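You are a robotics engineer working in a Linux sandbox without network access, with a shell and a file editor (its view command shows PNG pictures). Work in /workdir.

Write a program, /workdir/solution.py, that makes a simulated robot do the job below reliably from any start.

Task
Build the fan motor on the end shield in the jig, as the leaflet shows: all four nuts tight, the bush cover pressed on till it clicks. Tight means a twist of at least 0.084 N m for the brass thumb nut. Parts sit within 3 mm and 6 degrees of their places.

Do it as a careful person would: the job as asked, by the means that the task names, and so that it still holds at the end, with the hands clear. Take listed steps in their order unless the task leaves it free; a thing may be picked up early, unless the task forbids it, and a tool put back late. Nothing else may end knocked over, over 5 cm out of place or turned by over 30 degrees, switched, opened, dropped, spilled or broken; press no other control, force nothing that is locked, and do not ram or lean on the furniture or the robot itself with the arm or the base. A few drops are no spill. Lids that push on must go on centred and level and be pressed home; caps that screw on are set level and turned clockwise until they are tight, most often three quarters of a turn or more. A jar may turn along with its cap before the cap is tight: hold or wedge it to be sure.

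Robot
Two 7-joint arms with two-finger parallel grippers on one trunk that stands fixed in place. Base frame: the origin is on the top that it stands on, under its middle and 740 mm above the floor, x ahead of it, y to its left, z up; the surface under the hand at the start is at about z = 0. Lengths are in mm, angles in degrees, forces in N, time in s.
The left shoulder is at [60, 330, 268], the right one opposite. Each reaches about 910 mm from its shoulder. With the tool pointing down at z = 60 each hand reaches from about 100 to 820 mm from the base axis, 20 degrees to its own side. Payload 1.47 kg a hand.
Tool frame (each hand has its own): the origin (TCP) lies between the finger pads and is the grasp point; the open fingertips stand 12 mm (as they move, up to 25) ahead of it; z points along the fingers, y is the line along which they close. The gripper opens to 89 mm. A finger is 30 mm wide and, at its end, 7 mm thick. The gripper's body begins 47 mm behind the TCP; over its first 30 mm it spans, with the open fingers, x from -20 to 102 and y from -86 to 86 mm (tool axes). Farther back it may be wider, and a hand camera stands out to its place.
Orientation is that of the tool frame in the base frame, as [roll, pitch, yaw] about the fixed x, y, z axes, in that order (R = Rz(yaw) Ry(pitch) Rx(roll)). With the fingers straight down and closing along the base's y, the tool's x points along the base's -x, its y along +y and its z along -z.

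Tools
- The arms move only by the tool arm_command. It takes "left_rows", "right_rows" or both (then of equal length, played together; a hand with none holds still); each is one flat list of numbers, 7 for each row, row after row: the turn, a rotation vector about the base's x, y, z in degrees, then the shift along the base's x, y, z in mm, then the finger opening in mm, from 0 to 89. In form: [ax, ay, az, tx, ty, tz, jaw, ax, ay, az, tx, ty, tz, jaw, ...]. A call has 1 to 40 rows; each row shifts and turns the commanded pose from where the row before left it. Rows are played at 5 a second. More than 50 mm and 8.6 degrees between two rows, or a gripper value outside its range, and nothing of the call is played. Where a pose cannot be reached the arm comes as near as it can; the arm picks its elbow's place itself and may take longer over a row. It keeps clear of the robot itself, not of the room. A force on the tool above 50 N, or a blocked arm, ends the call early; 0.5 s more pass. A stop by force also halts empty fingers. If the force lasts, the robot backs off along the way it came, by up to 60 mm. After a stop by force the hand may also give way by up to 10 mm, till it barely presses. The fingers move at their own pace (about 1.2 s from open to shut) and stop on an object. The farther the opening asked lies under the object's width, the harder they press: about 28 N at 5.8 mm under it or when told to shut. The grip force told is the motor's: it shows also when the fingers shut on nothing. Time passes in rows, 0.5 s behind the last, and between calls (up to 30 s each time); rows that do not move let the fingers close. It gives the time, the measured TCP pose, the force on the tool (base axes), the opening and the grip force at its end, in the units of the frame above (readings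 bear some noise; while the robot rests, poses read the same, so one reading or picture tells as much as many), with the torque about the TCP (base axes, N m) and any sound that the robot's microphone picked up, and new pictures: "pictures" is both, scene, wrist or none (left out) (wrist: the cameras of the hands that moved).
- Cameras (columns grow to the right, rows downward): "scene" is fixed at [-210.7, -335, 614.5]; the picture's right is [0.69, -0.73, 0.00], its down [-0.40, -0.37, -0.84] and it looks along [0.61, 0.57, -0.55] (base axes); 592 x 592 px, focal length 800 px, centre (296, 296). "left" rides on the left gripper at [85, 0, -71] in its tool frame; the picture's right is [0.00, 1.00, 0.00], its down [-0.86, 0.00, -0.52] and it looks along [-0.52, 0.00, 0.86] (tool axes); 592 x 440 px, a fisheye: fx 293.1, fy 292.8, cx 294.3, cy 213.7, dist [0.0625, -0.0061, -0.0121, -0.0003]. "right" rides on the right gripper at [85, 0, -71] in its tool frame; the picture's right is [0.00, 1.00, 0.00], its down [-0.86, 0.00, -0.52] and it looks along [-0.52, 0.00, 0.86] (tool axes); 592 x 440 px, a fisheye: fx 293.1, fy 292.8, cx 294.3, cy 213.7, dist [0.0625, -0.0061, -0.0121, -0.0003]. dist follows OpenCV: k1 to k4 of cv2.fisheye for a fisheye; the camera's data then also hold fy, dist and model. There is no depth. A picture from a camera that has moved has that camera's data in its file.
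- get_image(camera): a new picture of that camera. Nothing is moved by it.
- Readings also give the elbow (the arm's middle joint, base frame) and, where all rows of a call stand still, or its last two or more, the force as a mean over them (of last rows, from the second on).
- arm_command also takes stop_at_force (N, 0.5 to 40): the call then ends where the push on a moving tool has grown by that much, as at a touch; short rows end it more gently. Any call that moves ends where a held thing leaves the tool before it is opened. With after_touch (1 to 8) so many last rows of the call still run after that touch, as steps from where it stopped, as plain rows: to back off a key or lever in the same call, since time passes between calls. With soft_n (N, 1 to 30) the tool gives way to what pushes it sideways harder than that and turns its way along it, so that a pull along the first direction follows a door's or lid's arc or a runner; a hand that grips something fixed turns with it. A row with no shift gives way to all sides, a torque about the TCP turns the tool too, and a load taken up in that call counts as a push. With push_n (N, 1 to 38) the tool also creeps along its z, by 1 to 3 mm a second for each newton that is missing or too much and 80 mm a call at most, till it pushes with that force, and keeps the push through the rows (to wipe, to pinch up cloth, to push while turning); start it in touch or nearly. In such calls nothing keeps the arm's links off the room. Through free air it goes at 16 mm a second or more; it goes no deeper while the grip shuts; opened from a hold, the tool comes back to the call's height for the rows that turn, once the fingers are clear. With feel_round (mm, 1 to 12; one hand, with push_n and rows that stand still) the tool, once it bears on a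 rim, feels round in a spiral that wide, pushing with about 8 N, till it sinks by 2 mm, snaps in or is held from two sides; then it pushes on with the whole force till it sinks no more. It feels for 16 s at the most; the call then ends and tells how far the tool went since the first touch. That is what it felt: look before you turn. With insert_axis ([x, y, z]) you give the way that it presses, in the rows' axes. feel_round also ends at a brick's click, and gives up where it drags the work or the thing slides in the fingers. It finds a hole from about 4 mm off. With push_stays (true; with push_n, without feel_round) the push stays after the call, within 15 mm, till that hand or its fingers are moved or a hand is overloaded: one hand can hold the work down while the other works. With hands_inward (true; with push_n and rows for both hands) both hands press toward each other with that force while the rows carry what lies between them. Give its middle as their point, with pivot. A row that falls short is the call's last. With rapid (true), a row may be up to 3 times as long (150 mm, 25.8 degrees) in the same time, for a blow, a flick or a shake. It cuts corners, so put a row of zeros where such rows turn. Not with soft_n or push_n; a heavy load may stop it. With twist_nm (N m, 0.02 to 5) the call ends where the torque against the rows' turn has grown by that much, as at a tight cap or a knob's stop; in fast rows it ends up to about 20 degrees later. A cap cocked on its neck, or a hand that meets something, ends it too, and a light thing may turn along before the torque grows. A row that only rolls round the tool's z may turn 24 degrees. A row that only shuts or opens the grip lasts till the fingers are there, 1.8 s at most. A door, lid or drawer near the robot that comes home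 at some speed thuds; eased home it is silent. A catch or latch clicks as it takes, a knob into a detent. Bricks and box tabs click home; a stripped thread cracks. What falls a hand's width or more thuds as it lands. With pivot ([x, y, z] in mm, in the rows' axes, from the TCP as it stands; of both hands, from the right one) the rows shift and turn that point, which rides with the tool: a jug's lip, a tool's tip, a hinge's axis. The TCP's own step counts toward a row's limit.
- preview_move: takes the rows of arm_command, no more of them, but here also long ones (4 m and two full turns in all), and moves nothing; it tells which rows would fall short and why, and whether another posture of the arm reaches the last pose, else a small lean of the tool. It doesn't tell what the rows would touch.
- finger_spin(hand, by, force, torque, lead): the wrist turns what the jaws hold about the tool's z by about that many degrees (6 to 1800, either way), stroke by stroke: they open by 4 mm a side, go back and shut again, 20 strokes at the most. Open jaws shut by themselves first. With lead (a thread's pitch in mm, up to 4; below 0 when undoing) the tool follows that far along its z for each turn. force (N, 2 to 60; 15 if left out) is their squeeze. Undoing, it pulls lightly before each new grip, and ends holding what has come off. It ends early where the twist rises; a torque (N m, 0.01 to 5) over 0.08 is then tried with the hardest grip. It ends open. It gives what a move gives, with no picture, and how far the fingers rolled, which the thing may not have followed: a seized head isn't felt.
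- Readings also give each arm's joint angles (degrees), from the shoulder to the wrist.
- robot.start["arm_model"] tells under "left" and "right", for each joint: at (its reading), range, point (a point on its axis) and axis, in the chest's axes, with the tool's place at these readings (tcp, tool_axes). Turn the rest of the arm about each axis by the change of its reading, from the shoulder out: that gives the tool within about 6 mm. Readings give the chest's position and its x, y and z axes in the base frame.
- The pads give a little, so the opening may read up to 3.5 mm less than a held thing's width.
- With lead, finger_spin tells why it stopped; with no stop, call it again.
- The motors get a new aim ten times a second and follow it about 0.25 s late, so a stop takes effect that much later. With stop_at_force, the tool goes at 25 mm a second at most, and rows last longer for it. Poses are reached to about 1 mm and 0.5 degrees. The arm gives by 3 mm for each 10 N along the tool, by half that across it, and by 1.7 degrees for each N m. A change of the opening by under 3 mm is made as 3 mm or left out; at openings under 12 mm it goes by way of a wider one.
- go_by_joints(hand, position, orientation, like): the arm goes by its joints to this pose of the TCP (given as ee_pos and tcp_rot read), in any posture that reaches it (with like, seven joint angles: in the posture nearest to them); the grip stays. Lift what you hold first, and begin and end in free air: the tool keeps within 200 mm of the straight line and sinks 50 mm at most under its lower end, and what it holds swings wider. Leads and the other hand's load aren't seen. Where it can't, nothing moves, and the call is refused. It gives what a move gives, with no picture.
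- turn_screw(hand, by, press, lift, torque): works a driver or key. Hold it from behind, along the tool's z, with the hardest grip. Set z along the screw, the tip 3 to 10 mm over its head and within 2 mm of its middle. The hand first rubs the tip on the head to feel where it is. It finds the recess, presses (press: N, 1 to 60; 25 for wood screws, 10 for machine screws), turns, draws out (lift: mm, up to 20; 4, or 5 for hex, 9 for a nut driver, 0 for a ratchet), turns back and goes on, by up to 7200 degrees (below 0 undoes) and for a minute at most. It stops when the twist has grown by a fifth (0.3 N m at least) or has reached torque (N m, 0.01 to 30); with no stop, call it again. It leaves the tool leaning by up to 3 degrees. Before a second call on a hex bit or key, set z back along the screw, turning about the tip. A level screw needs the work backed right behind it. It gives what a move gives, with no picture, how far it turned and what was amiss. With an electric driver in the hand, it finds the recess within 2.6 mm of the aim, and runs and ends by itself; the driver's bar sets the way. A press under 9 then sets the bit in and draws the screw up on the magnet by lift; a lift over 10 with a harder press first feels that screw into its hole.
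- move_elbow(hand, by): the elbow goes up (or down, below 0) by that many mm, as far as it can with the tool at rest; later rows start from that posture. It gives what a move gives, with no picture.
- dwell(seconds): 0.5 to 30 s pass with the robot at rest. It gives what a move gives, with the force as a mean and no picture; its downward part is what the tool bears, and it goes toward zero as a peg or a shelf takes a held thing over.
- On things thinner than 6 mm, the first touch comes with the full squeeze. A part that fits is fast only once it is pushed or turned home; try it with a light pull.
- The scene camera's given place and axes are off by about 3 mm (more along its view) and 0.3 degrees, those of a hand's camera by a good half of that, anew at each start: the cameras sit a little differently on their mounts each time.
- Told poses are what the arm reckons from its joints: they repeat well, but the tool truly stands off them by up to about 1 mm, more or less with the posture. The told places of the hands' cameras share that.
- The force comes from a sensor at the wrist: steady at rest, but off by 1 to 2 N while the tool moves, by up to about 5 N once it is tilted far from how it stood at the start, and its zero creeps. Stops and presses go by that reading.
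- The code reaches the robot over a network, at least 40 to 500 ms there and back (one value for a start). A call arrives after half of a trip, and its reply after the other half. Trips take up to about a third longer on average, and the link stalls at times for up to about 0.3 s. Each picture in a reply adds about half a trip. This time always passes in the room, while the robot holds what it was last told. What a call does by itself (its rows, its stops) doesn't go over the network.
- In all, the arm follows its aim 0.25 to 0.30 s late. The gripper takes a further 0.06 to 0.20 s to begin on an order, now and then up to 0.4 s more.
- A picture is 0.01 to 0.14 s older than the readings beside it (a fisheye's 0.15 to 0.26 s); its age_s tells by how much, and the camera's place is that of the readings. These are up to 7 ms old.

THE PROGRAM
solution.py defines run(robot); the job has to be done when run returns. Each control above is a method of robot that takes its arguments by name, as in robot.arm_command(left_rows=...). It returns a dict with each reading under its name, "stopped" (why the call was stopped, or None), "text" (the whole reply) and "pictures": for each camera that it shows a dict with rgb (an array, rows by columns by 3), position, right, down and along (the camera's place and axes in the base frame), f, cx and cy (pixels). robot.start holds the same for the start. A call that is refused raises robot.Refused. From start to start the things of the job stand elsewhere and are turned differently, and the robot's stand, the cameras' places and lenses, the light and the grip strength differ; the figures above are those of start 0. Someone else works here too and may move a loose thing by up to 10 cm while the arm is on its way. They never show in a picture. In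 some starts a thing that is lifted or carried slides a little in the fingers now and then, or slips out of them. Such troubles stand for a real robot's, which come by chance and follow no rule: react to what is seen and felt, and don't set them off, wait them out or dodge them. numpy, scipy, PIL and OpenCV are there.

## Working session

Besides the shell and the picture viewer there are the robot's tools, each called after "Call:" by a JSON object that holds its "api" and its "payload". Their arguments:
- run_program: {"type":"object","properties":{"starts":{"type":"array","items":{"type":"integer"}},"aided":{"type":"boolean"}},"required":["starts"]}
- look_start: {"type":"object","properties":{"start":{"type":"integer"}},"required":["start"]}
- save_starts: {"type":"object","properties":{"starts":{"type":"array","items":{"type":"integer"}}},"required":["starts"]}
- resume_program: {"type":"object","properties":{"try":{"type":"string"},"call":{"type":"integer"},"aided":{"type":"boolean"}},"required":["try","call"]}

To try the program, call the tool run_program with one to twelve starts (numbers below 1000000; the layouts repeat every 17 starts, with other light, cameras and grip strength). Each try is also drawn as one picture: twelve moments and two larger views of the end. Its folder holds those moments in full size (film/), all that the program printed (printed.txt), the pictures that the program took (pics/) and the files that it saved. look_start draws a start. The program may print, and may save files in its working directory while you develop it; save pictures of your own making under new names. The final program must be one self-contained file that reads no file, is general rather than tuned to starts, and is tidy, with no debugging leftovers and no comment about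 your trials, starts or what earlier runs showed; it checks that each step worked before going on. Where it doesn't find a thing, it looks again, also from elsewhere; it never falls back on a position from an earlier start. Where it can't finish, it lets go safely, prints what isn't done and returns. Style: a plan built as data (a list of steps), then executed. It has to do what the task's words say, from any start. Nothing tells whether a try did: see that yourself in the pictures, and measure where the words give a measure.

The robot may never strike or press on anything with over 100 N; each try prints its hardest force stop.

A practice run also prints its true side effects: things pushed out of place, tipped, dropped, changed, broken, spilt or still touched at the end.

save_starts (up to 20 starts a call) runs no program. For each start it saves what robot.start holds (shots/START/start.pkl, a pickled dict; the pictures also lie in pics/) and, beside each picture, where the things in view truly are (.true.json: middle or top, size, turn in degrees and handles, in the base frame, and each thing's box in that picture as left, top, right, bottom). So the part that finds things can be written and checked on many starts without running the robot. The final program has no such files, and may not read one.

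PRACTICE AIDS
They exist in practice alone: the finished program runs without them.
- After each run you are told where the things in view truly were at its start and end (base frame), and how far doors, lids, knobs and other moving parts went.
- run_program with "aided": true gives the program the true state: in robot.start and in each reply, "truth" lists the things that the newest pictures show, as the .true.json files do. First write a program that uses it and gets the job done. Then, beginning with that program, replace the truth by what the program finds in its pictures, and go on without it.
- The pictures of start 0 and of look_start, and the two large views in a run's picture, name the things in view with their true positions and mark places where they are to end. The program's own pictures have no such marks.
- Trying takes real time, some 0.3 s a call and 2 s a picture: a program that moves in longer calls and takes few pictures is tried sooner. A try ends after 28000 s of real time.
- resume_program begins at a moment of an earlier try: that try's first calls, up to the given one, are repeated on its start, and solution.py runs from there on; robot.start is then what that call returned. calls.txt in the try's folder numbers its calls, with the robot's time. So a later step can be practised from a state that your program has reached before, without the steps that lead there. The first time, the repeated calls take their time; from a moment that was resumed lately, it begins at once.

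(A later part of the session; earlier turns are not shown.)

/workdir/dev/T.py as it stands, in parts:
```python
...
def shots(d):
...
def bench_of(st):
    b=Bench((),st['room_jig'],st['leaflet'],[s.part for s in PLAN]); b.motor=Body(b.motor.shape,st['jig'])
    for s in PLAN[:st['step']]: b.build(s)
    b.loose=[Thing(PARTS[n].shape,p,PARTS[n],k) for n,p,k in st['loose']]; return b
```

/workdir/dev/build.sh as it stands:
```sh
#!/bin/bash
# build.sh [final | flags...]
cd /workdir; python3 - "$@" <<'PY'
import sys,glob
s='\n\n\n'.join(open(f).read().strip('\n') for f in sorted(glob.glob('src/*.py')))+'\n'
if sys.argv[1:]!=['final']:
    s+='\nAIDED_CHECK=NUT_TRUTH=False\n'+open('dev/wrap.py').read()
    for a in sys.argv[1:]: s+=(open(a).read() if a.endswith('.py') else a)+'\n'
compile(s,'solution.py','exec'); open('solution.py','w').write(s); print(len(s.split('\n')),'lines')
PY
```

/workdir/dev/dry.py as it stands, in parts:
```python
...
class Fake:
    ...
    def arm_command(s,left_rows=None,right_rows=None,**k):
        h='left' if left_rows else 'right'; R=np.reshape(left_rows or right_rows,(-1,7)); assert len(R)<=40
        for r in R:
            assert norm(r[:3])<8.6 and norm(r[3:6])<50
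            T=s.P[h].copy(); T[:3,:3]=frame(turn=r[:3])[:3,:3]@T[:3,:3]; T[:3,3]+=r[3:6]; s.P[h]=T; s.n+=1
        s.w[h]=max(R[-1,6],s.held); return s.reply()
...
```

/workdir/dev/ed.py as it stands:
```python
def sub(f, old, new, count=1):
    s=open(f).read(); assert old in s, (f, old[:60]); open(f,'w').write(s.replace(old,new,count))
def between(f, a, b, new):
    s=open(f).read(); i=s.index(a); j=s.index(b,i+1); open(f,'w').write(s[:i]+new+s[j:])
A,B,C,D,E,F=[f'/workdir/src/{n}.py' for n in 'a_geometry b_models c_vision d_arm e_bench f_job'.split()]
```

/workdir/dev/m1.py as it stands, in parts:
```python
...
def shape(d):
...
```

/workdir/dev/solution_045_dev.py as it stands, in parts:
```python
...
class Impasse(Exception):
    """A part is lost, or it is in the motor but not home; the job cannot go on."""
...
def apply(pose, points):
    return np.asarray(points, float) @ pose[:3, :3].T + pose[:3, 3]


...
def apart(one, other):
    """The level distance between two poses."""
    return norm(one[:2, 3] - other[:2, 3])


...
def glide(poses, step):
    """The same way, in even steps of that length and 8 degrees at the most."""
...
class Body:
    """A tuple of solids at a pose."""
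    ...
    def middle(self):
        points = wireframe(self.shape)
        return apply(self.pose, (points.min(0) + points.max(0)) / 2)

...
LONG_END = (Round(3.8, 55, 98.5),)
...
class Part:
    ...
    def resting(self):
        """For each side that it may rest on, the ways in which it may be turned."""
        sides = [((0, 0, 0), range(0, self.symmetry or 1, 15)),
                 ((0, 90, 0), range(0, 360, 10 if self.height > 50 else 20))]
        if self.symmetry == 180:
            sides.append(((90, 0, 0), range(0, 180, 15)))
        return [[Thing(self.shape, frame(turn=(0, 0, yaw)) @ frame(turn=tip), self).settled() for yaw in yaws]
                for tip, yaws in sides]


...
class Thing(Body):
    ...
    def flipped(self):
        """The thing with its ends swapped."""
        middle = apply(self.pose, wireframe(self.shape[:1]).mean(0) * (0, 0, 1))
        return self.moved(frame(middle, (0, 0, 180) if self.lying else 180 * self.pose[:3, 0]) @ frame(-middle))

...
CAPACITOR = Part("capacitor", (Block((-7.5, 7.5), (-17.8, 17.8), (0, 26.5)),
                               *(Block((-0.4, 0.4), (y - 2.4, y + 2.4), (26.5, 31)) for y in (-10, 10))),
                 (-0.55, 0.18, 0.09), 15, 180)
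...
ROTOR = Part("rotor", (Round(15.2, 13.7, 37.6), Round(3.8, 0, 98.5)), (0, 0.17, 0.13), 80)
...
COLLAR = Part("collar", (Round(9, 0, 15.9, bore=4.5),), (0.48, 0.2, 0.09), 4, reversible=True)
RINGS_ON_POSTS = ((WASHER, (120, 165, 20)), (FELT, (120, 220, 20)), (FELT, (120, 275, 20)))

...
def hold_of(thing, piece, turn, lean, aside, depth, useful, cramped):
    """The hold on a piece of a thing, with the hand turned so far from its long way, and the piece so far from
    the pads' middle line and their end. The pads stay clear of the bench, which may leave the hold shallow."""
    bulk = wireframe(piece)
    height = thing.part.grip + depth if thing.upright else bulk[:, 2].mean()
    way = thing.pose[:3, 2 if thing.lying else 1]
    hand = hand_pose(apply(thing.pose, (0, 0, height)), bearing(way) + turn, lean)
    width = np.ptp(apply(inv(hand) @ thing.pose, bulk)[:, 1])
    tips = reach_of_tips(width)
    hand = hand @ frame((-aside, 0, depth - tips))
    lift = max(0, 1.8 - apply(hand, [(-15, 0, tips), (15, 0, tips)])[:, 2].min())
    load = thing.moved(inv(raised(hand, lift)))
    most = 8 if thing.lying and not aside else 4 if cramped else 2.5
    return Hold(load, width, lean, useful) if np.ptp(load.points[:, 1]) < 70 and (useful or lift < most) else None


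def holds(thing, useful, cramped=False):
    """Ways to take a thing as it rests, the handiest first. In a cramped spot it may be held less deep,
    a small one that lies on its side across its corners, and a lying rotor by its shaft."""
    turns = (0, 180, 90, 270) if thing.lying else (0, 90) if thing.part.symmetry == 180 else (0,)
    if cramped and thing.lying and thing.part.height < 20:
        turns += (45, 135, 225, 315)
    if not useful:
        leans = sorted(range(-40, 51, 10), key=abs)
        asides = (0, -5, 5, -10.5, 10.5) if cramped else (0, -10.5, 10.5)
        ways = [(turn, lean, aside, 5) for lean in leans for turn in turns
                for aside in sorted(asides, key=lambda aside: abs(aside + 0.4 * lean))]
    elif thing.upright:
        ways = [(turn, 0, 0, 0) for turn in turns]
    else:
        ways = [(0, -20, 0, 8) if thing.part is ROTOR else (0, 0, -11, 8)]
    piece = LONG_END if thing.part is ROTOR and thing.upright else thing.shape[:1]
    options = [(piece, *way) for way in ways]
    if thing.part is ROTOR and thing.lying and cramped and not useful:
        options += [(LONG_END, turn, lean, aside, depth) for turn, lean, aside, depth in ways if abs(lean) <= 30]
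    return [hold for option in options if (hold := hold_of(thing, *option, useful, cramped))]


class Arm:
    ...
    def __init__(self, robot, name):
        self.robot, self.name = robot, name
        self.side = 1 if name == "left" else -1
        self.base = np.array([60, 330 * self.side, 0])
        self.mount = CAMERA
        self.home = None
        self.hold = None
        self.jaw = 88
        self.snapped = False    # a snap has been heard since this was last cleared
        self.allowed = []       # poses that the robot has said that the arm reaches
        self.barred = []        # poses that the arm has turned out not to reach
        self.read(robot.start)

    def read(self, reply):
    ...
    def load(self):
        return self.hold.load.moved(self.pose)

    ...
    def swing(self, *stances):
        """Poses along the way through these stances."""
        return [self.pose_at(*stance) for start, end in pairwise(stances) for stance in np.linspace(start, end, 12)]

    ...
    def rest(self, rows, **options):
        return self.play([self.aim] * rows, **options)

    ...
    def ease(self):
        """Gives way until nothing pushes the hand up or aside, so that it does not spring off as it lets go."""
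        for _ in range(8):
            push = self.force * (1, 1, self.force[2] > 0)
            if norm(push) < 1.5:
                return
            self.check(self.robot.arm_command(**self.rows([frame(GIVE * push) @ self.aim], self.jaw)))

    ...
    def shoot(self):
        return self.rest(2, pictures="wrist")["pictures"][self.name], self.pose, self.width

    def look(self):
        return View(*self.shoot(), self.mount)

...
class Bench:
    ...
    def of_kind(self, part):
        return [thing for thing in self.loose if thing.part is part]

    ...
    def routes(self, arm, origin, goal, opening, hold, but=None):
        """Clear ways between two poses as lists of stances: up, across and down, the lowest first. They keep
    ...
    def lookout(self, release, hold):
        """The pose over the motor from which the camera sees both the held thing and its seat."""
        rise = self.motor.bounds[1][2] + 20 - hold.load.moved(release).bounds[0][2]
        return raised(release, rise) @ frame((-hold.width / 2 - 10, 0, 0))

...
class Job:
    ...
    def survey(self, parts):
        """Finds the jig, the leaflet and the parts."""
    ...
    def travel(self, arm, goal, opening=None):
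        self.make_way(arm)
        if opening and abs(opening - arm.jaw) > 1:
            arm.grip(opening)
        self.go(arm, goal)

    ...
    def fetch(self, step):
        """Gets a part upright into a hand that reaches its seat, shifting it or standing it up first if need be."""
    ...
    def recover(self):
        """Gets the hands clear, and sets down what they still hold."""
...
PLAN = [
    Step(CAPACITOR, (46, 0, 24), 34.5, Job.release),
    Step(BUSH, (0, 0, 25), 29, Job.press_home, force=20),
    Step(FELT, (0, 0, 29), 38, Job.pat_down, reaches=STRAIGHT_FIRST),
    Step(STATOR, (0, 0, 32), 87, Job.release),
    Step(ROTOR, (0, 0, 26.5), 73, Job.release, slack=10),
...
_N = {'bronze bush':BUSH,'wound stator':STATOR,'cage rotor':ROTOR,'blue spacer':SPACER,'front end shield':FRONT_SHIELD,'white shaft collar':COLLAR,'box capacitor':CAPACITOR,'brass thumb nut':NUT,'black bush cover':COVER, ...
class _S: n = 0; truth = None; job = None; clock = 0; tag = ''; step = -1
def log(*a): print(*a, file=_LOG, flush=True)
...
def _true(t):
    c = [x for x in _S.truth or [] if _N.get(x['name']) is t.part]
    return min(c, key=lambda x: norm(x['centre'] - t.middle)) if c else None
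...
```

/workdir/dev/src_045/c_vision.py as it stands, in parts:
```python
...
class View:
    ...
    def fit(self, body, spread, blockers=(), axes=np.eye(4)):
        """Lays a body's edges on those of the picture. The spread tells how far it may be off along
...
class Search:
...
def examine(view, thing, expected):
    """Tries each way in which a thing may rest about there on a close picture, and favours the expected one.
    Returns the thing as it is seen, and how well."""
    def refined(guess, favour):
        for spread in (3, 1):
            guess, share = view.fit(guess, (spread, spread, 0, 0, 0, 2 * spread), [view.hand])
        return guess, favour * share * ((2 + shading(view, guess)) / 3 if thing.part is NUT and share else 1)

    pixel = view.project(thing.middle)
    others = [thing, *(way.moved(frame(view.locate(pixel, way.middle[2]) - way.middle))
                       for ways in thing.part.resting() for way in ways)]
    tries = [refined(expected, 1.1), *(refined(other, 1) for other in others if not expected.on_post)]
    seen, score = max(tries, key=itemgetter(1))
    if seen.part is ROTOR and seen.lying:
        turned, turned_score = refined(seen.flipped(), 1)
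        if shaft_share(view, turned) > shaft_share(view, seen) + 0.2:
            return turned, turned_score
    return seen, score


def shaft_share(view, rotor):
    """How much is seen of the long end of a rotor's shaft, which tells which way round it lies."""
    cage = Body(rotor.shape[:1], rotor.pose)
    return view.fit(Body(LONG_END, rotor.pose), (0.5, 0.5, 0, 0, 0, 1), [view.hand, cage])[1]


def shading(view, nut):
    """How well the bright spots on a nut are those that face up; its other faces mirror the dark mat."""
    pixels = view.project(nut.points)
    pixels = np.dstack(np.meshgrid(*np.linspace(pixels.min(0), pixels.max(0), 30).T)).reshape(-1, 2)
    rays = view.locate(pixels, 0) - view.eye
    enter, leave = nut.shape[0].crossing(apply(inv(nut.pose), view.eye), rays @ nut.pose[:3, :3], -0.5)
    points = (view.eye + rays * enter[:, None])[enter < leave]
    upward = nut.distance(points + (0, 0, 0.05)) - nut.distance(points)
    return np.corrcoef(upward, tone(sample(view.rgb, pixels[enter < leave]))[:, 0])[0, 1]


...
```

```bash
cd /workdir; python3 - <<'E'
exec(open('/workdir/dev/ed.py').read())
sub(D,'''        self.snapped = False    # a snap''','''        self.zero = np.zeros(3)  # what the force sensor read at the last picture, touching nothing
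        self.snapped = False    # a snap''')
sub(D,'''        self.zero = np.zeros(3)  # what''','''        self.zero = (0, 0, 0)   # what''')
sub(D,'''            push = self.force * (1, 1, self.force[2] > 0)
''','''            push = np.maximum(self.force - self.zero, (-np.inf, -np.inf, 0))
''')
sub(D,'''        return self.rest(2, pictures="wrist")["pictures"][self.name], self.pose, self.width
''','''        picture = self.rest(2, pictures="wrist")["pictures"][self.name]
        self.zero = self.force
        return picture, self.pose, self.width
''')
sub(D,'''    piece = LONG_END if thing.part is ROTOR and thing.upright else thing.shape[:1]
''','''    piece = thing.shape if thing.part is not ROTOR else LONG_END if thing.upright else thing.shape[:1]
''')
sub(D,'''else bulk[:, 2].mean()''','''else (bulk[:, 2].min() + bulk[:, 2].max()) / 2''')
sub(B,'''range(0, 180, 15)))''','''range(0, 360, 20)))''')
sub(B,'''RINGS_ON_POSTS =''','''TOP_ENDS = {ROTOR: LONG_END, CAPACITOR: CAPACITOR.shape[1:]}      # these tell which way round a part lies
RINGS_ON_POSTS =''')
sub(C,'''    if seen.part is ROTOR and seen.lying:
        turned, turned_score = refined(seen.flipped(), 1)
        if shaft_share(view, turned) > shaft_share(view, seen) + 0.2:''','''    if seen.part in TOP_ENDS and seen.lying:
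        turned, turned_score = refined(seen.flipped(), 1)
        if top_share(view, turned) > top_share(view, seen) + 0.2:''')
between(C,'def shaft_share','def shading','''def top_share(view, thing):
    """How much is seen of the top end of a thing that lies on its side."""
    bulk = Body(thing.shape[:1], thing.pose)
    return view.fit(Body(TOP_ENDS[thing.part], thing.pose), (0.5, 0.5, 0, 0, 0, 1), [view.hand, bulk])[1]


''')
E
sed -n '/^def top_share/,/^def hollow/p' src/c_vision.py; dev/build.sh; cd dev; cat > t52.py <<'E'
exec(open('/workdir/dev/T.py').read())
S=[m for m in shots('/workdir/runs/045_start706') if m['tool'][2,3]<80]
for m in S:
    v=m['view']; t=bench_of(m['state']).of_kind(CAPACITOR)[0]
    seen,sc=examine(v,t,t); seen,sc=examine(v,seen,t)
    f=v.fit(seen.flipped(),(1,1,0,0,0,2),[v.hand])[0]
    print(m['n'],t.pose[:3,2].round(2),'->',seen.pose[:3,2].round(2),seen.middle.round(1),'%.2f'%sc,'top %.2f flipped %.2f'%(top_share(v,seen),top_share(v,f)))
E
python3 t52.py
```

```text
def top_share(view, thing):
    """How much is seen of the top end of a thing that lies on its side."""
    bulk = Body(thing.shape[:1], thing.pose)
    return view.fit(Body(TOP_ENDS[thing.part], thing.pose), (0.5, 0.5, 0, 0, 0, 1), [view.hand, bulk])[1]


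def shading(view, nut):
    """How well the bright spots on a nut are those that face up; its other faces mirror the dark mat."""
    pixels = view.project(nut.points)
    pixels = np.dstack(np.meshgrid(*np.linspace(pixels.min(0), pixels.max(0), 30).T)).reshape(-1, 2)
    rays = view.locate(pixels, 0) - view.eye
    enter, leave = nut.shape[0].crossing(apply(inv(nut.pose), view.eye), rays @ nut.pose[:3, :3], -0.5)
    points = (view.eye + rays * enter[:, None])[enter < leave]
    upward = nut.distance(points + (0, 0, 0.05)) - nut.distance(points)
    return np.corrcoef(upward, tone(sample(view.rgb, pixels[enter < leave]))[:, 0])[0, 1]


def hollowness(view, nut):
1754 lines
127 [-0.25  0.97  0.  ] -> [ 0.26 -0.97  0.  ] [410.4  26.1   7.5] 0.72 top 0.79 flipped 0.05
131 [ 0.26 -0.97  0.  ] -> [ 0.26 -0.96  0.  ] [409.8  25.9   7.5] 0.70 top 0.96 flipped 0.03
172 [-0.28  0.96  0.  ] -> [ 0.26 -0.97  0.  ] [409.3  28.7   7.5] 0.68 top 0.80 flipped 0.04
220 [-0.27  0.96  0.  ] -> [ 0.27 -0.96  0.  ] [409.   30.7   7.5] 0.67 top 0.78 flipped 0.06
224 [ 0.27 -0.96  0.  ] -> [ 0.27 -0.96  0.  ] [408.5  29.8   7.5] 0.71 top 0.76 flipped 0.09
272 [ 0.27 -0.96  0.  ] -> [ 0.28 -0.96  0.  ] [407.3  30.5   7.5] 0.70 top 0.97 flipped 0.08
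322 [ 0.27 -0.96  0.  ] -> [ 0.3  -0.95  0.  ] [407.5  32.4   7.5] 0.67 top 0.88 flipped 0.07
327 [ 0.3  -0.95  0.  ] -> [ 0.28 -0.96  0.  ] [407.7  33.    7.5] 0.75 top 0.78 flipped 0.11
381 [ 0.28 -0.96  0.  ] -> [ 0.29 -0.96  0.  ] [406.7  34.8   7.5] 0.72 top 0.98 flipped 0.11
386 [ 0.29 -0.96  0.  ] -> [ 0.29 -0.96  0.  ] [407.3  35.4   7.5] 0.72 top 0.68 flipped 0.03
432 [ 0.31 -0.95  0.  ] -> [ 0.32 -0.95  0.  ] [405.5  36.9   7.5] 0.71 top 0.82 flipped 0.20
479 [ 0.33 -0.95  0.  ] -> [ 0.35 -0.94  0.  ] [404.9  38.4   7.5] 0.70 top 0.80 flipped 0.04
```

```bash
cd /workdir; cat > dev/probe9.py <<'E'
ALWAYS, SOME, COUNT = [0, 14, 7], [1, 2, 3, 5, 6, 15], 3
def _lies(job, robot, arm, part, tag, about):
    seen = {}
    for c in (arm.name, 'scene'):
        for t in robot.r.get_image(camera=c).get('truth') or []:
            if _N.get(t['name']) is part: seen[tuple(t['centre'])] = t
    out = [f"{t['centre']} jig{apply(inv(job.bench.motor.pose), t['centre']).round()} tilt {t['tilt']}" for t in seen.values()
           if not any(norm(o.middle - t['centre']) < 8 for o in job.bench.of_kind(part))]
    log(' ' + tag, part.name, *out); return ' '.join(out)
def _run(robot):
    rng = np.random.default_rng(int(abs(robot.start['pictures']['scene']['rgb'].astype(int).sum())))
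    job = Job(robot); job.survey([s.part for s in PLAN]); b = job.bench
    for k in rng.permutation([*ALWAYS, *rng.choice(SOME, COUNT, replace=False)]):
        step = PLAN[k]; log('PROBE', k, step.part.name, 'call', _S.n); job.vain_searches = 0; fell = '?'; notes = []; spared = []
        try:
            move = job.fetch(step); arm = move.arm; hold = arm.hold
            spared = b.of_kind(step.part)
            route = next(b.routes(arm, arm.pose, b.lookout(move.release, hold), arm.width, hold))
            way = [p for p in glide(arm.swing(*route), 20) if apart(p, b.motor.pose) > 125] or [arm.pose]
            i = rng.integers(len(way)); j = max(i - 3, 0)
            if j: job.travel(arm, way[j])
            poses = glide([arm.aim, *way[j:i + 2]], 25)[1:] or [arm.aim]
            rows = np.reshape(arm.rows(poses, arm.jaw)[arm.name + '_rows'], (-1, 7)); rows[-2:, 6] = hold.width + 8
            arm.hold = None; arm.jaw = hold.width + 8; arm.read(robot.arm_command(**{arm.name + '_rows': rows.ravel().tolist()})); arm.rest(6)
            fell = f'from z{way[i][2, 3]:.0f} at {way[i][:2, 3].round()} ' + _lies(job, robot, arm, step.part, 'FELL', way[i])
            kinds = b.of_kind; b.of_kind = lambda part: [t for t in kinds(part) if not any(apart(t.pose, s.pose) < 8 for s in spared)]
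            for tries in range(5):
                try: job.recover(); move = job.fetch(step); break
                except job.troubles as e: notes.append(str(e)); log(' TROUBLE', e)
            else: raise Impasse('gave up')
            arm = move.arm; _S.tag = 'held'; arm.look(); t = _true(arm.load)
            result = f"HELD tilt {t and t['tilt']} off {t and (t['centre'] - arm.load.middle).round()}"
        except (Impasse, *job.troubles) as e: result = f'FAILED {e}'
        b.__dict__.pop('of_kind', None)
        log('RESULT', step.part.name, fell, '=>', result, notes); print(step.part.name, fell, '=>', result, len(notes))
        with suppress(*job.troubles): job.recover()
_wrapped = run
def run(robot):
    _wrapped(robot)
    raise SystemError('end of probe')
E
dev/build.sh dev/probe9.py
```

```text
1795 lines
```

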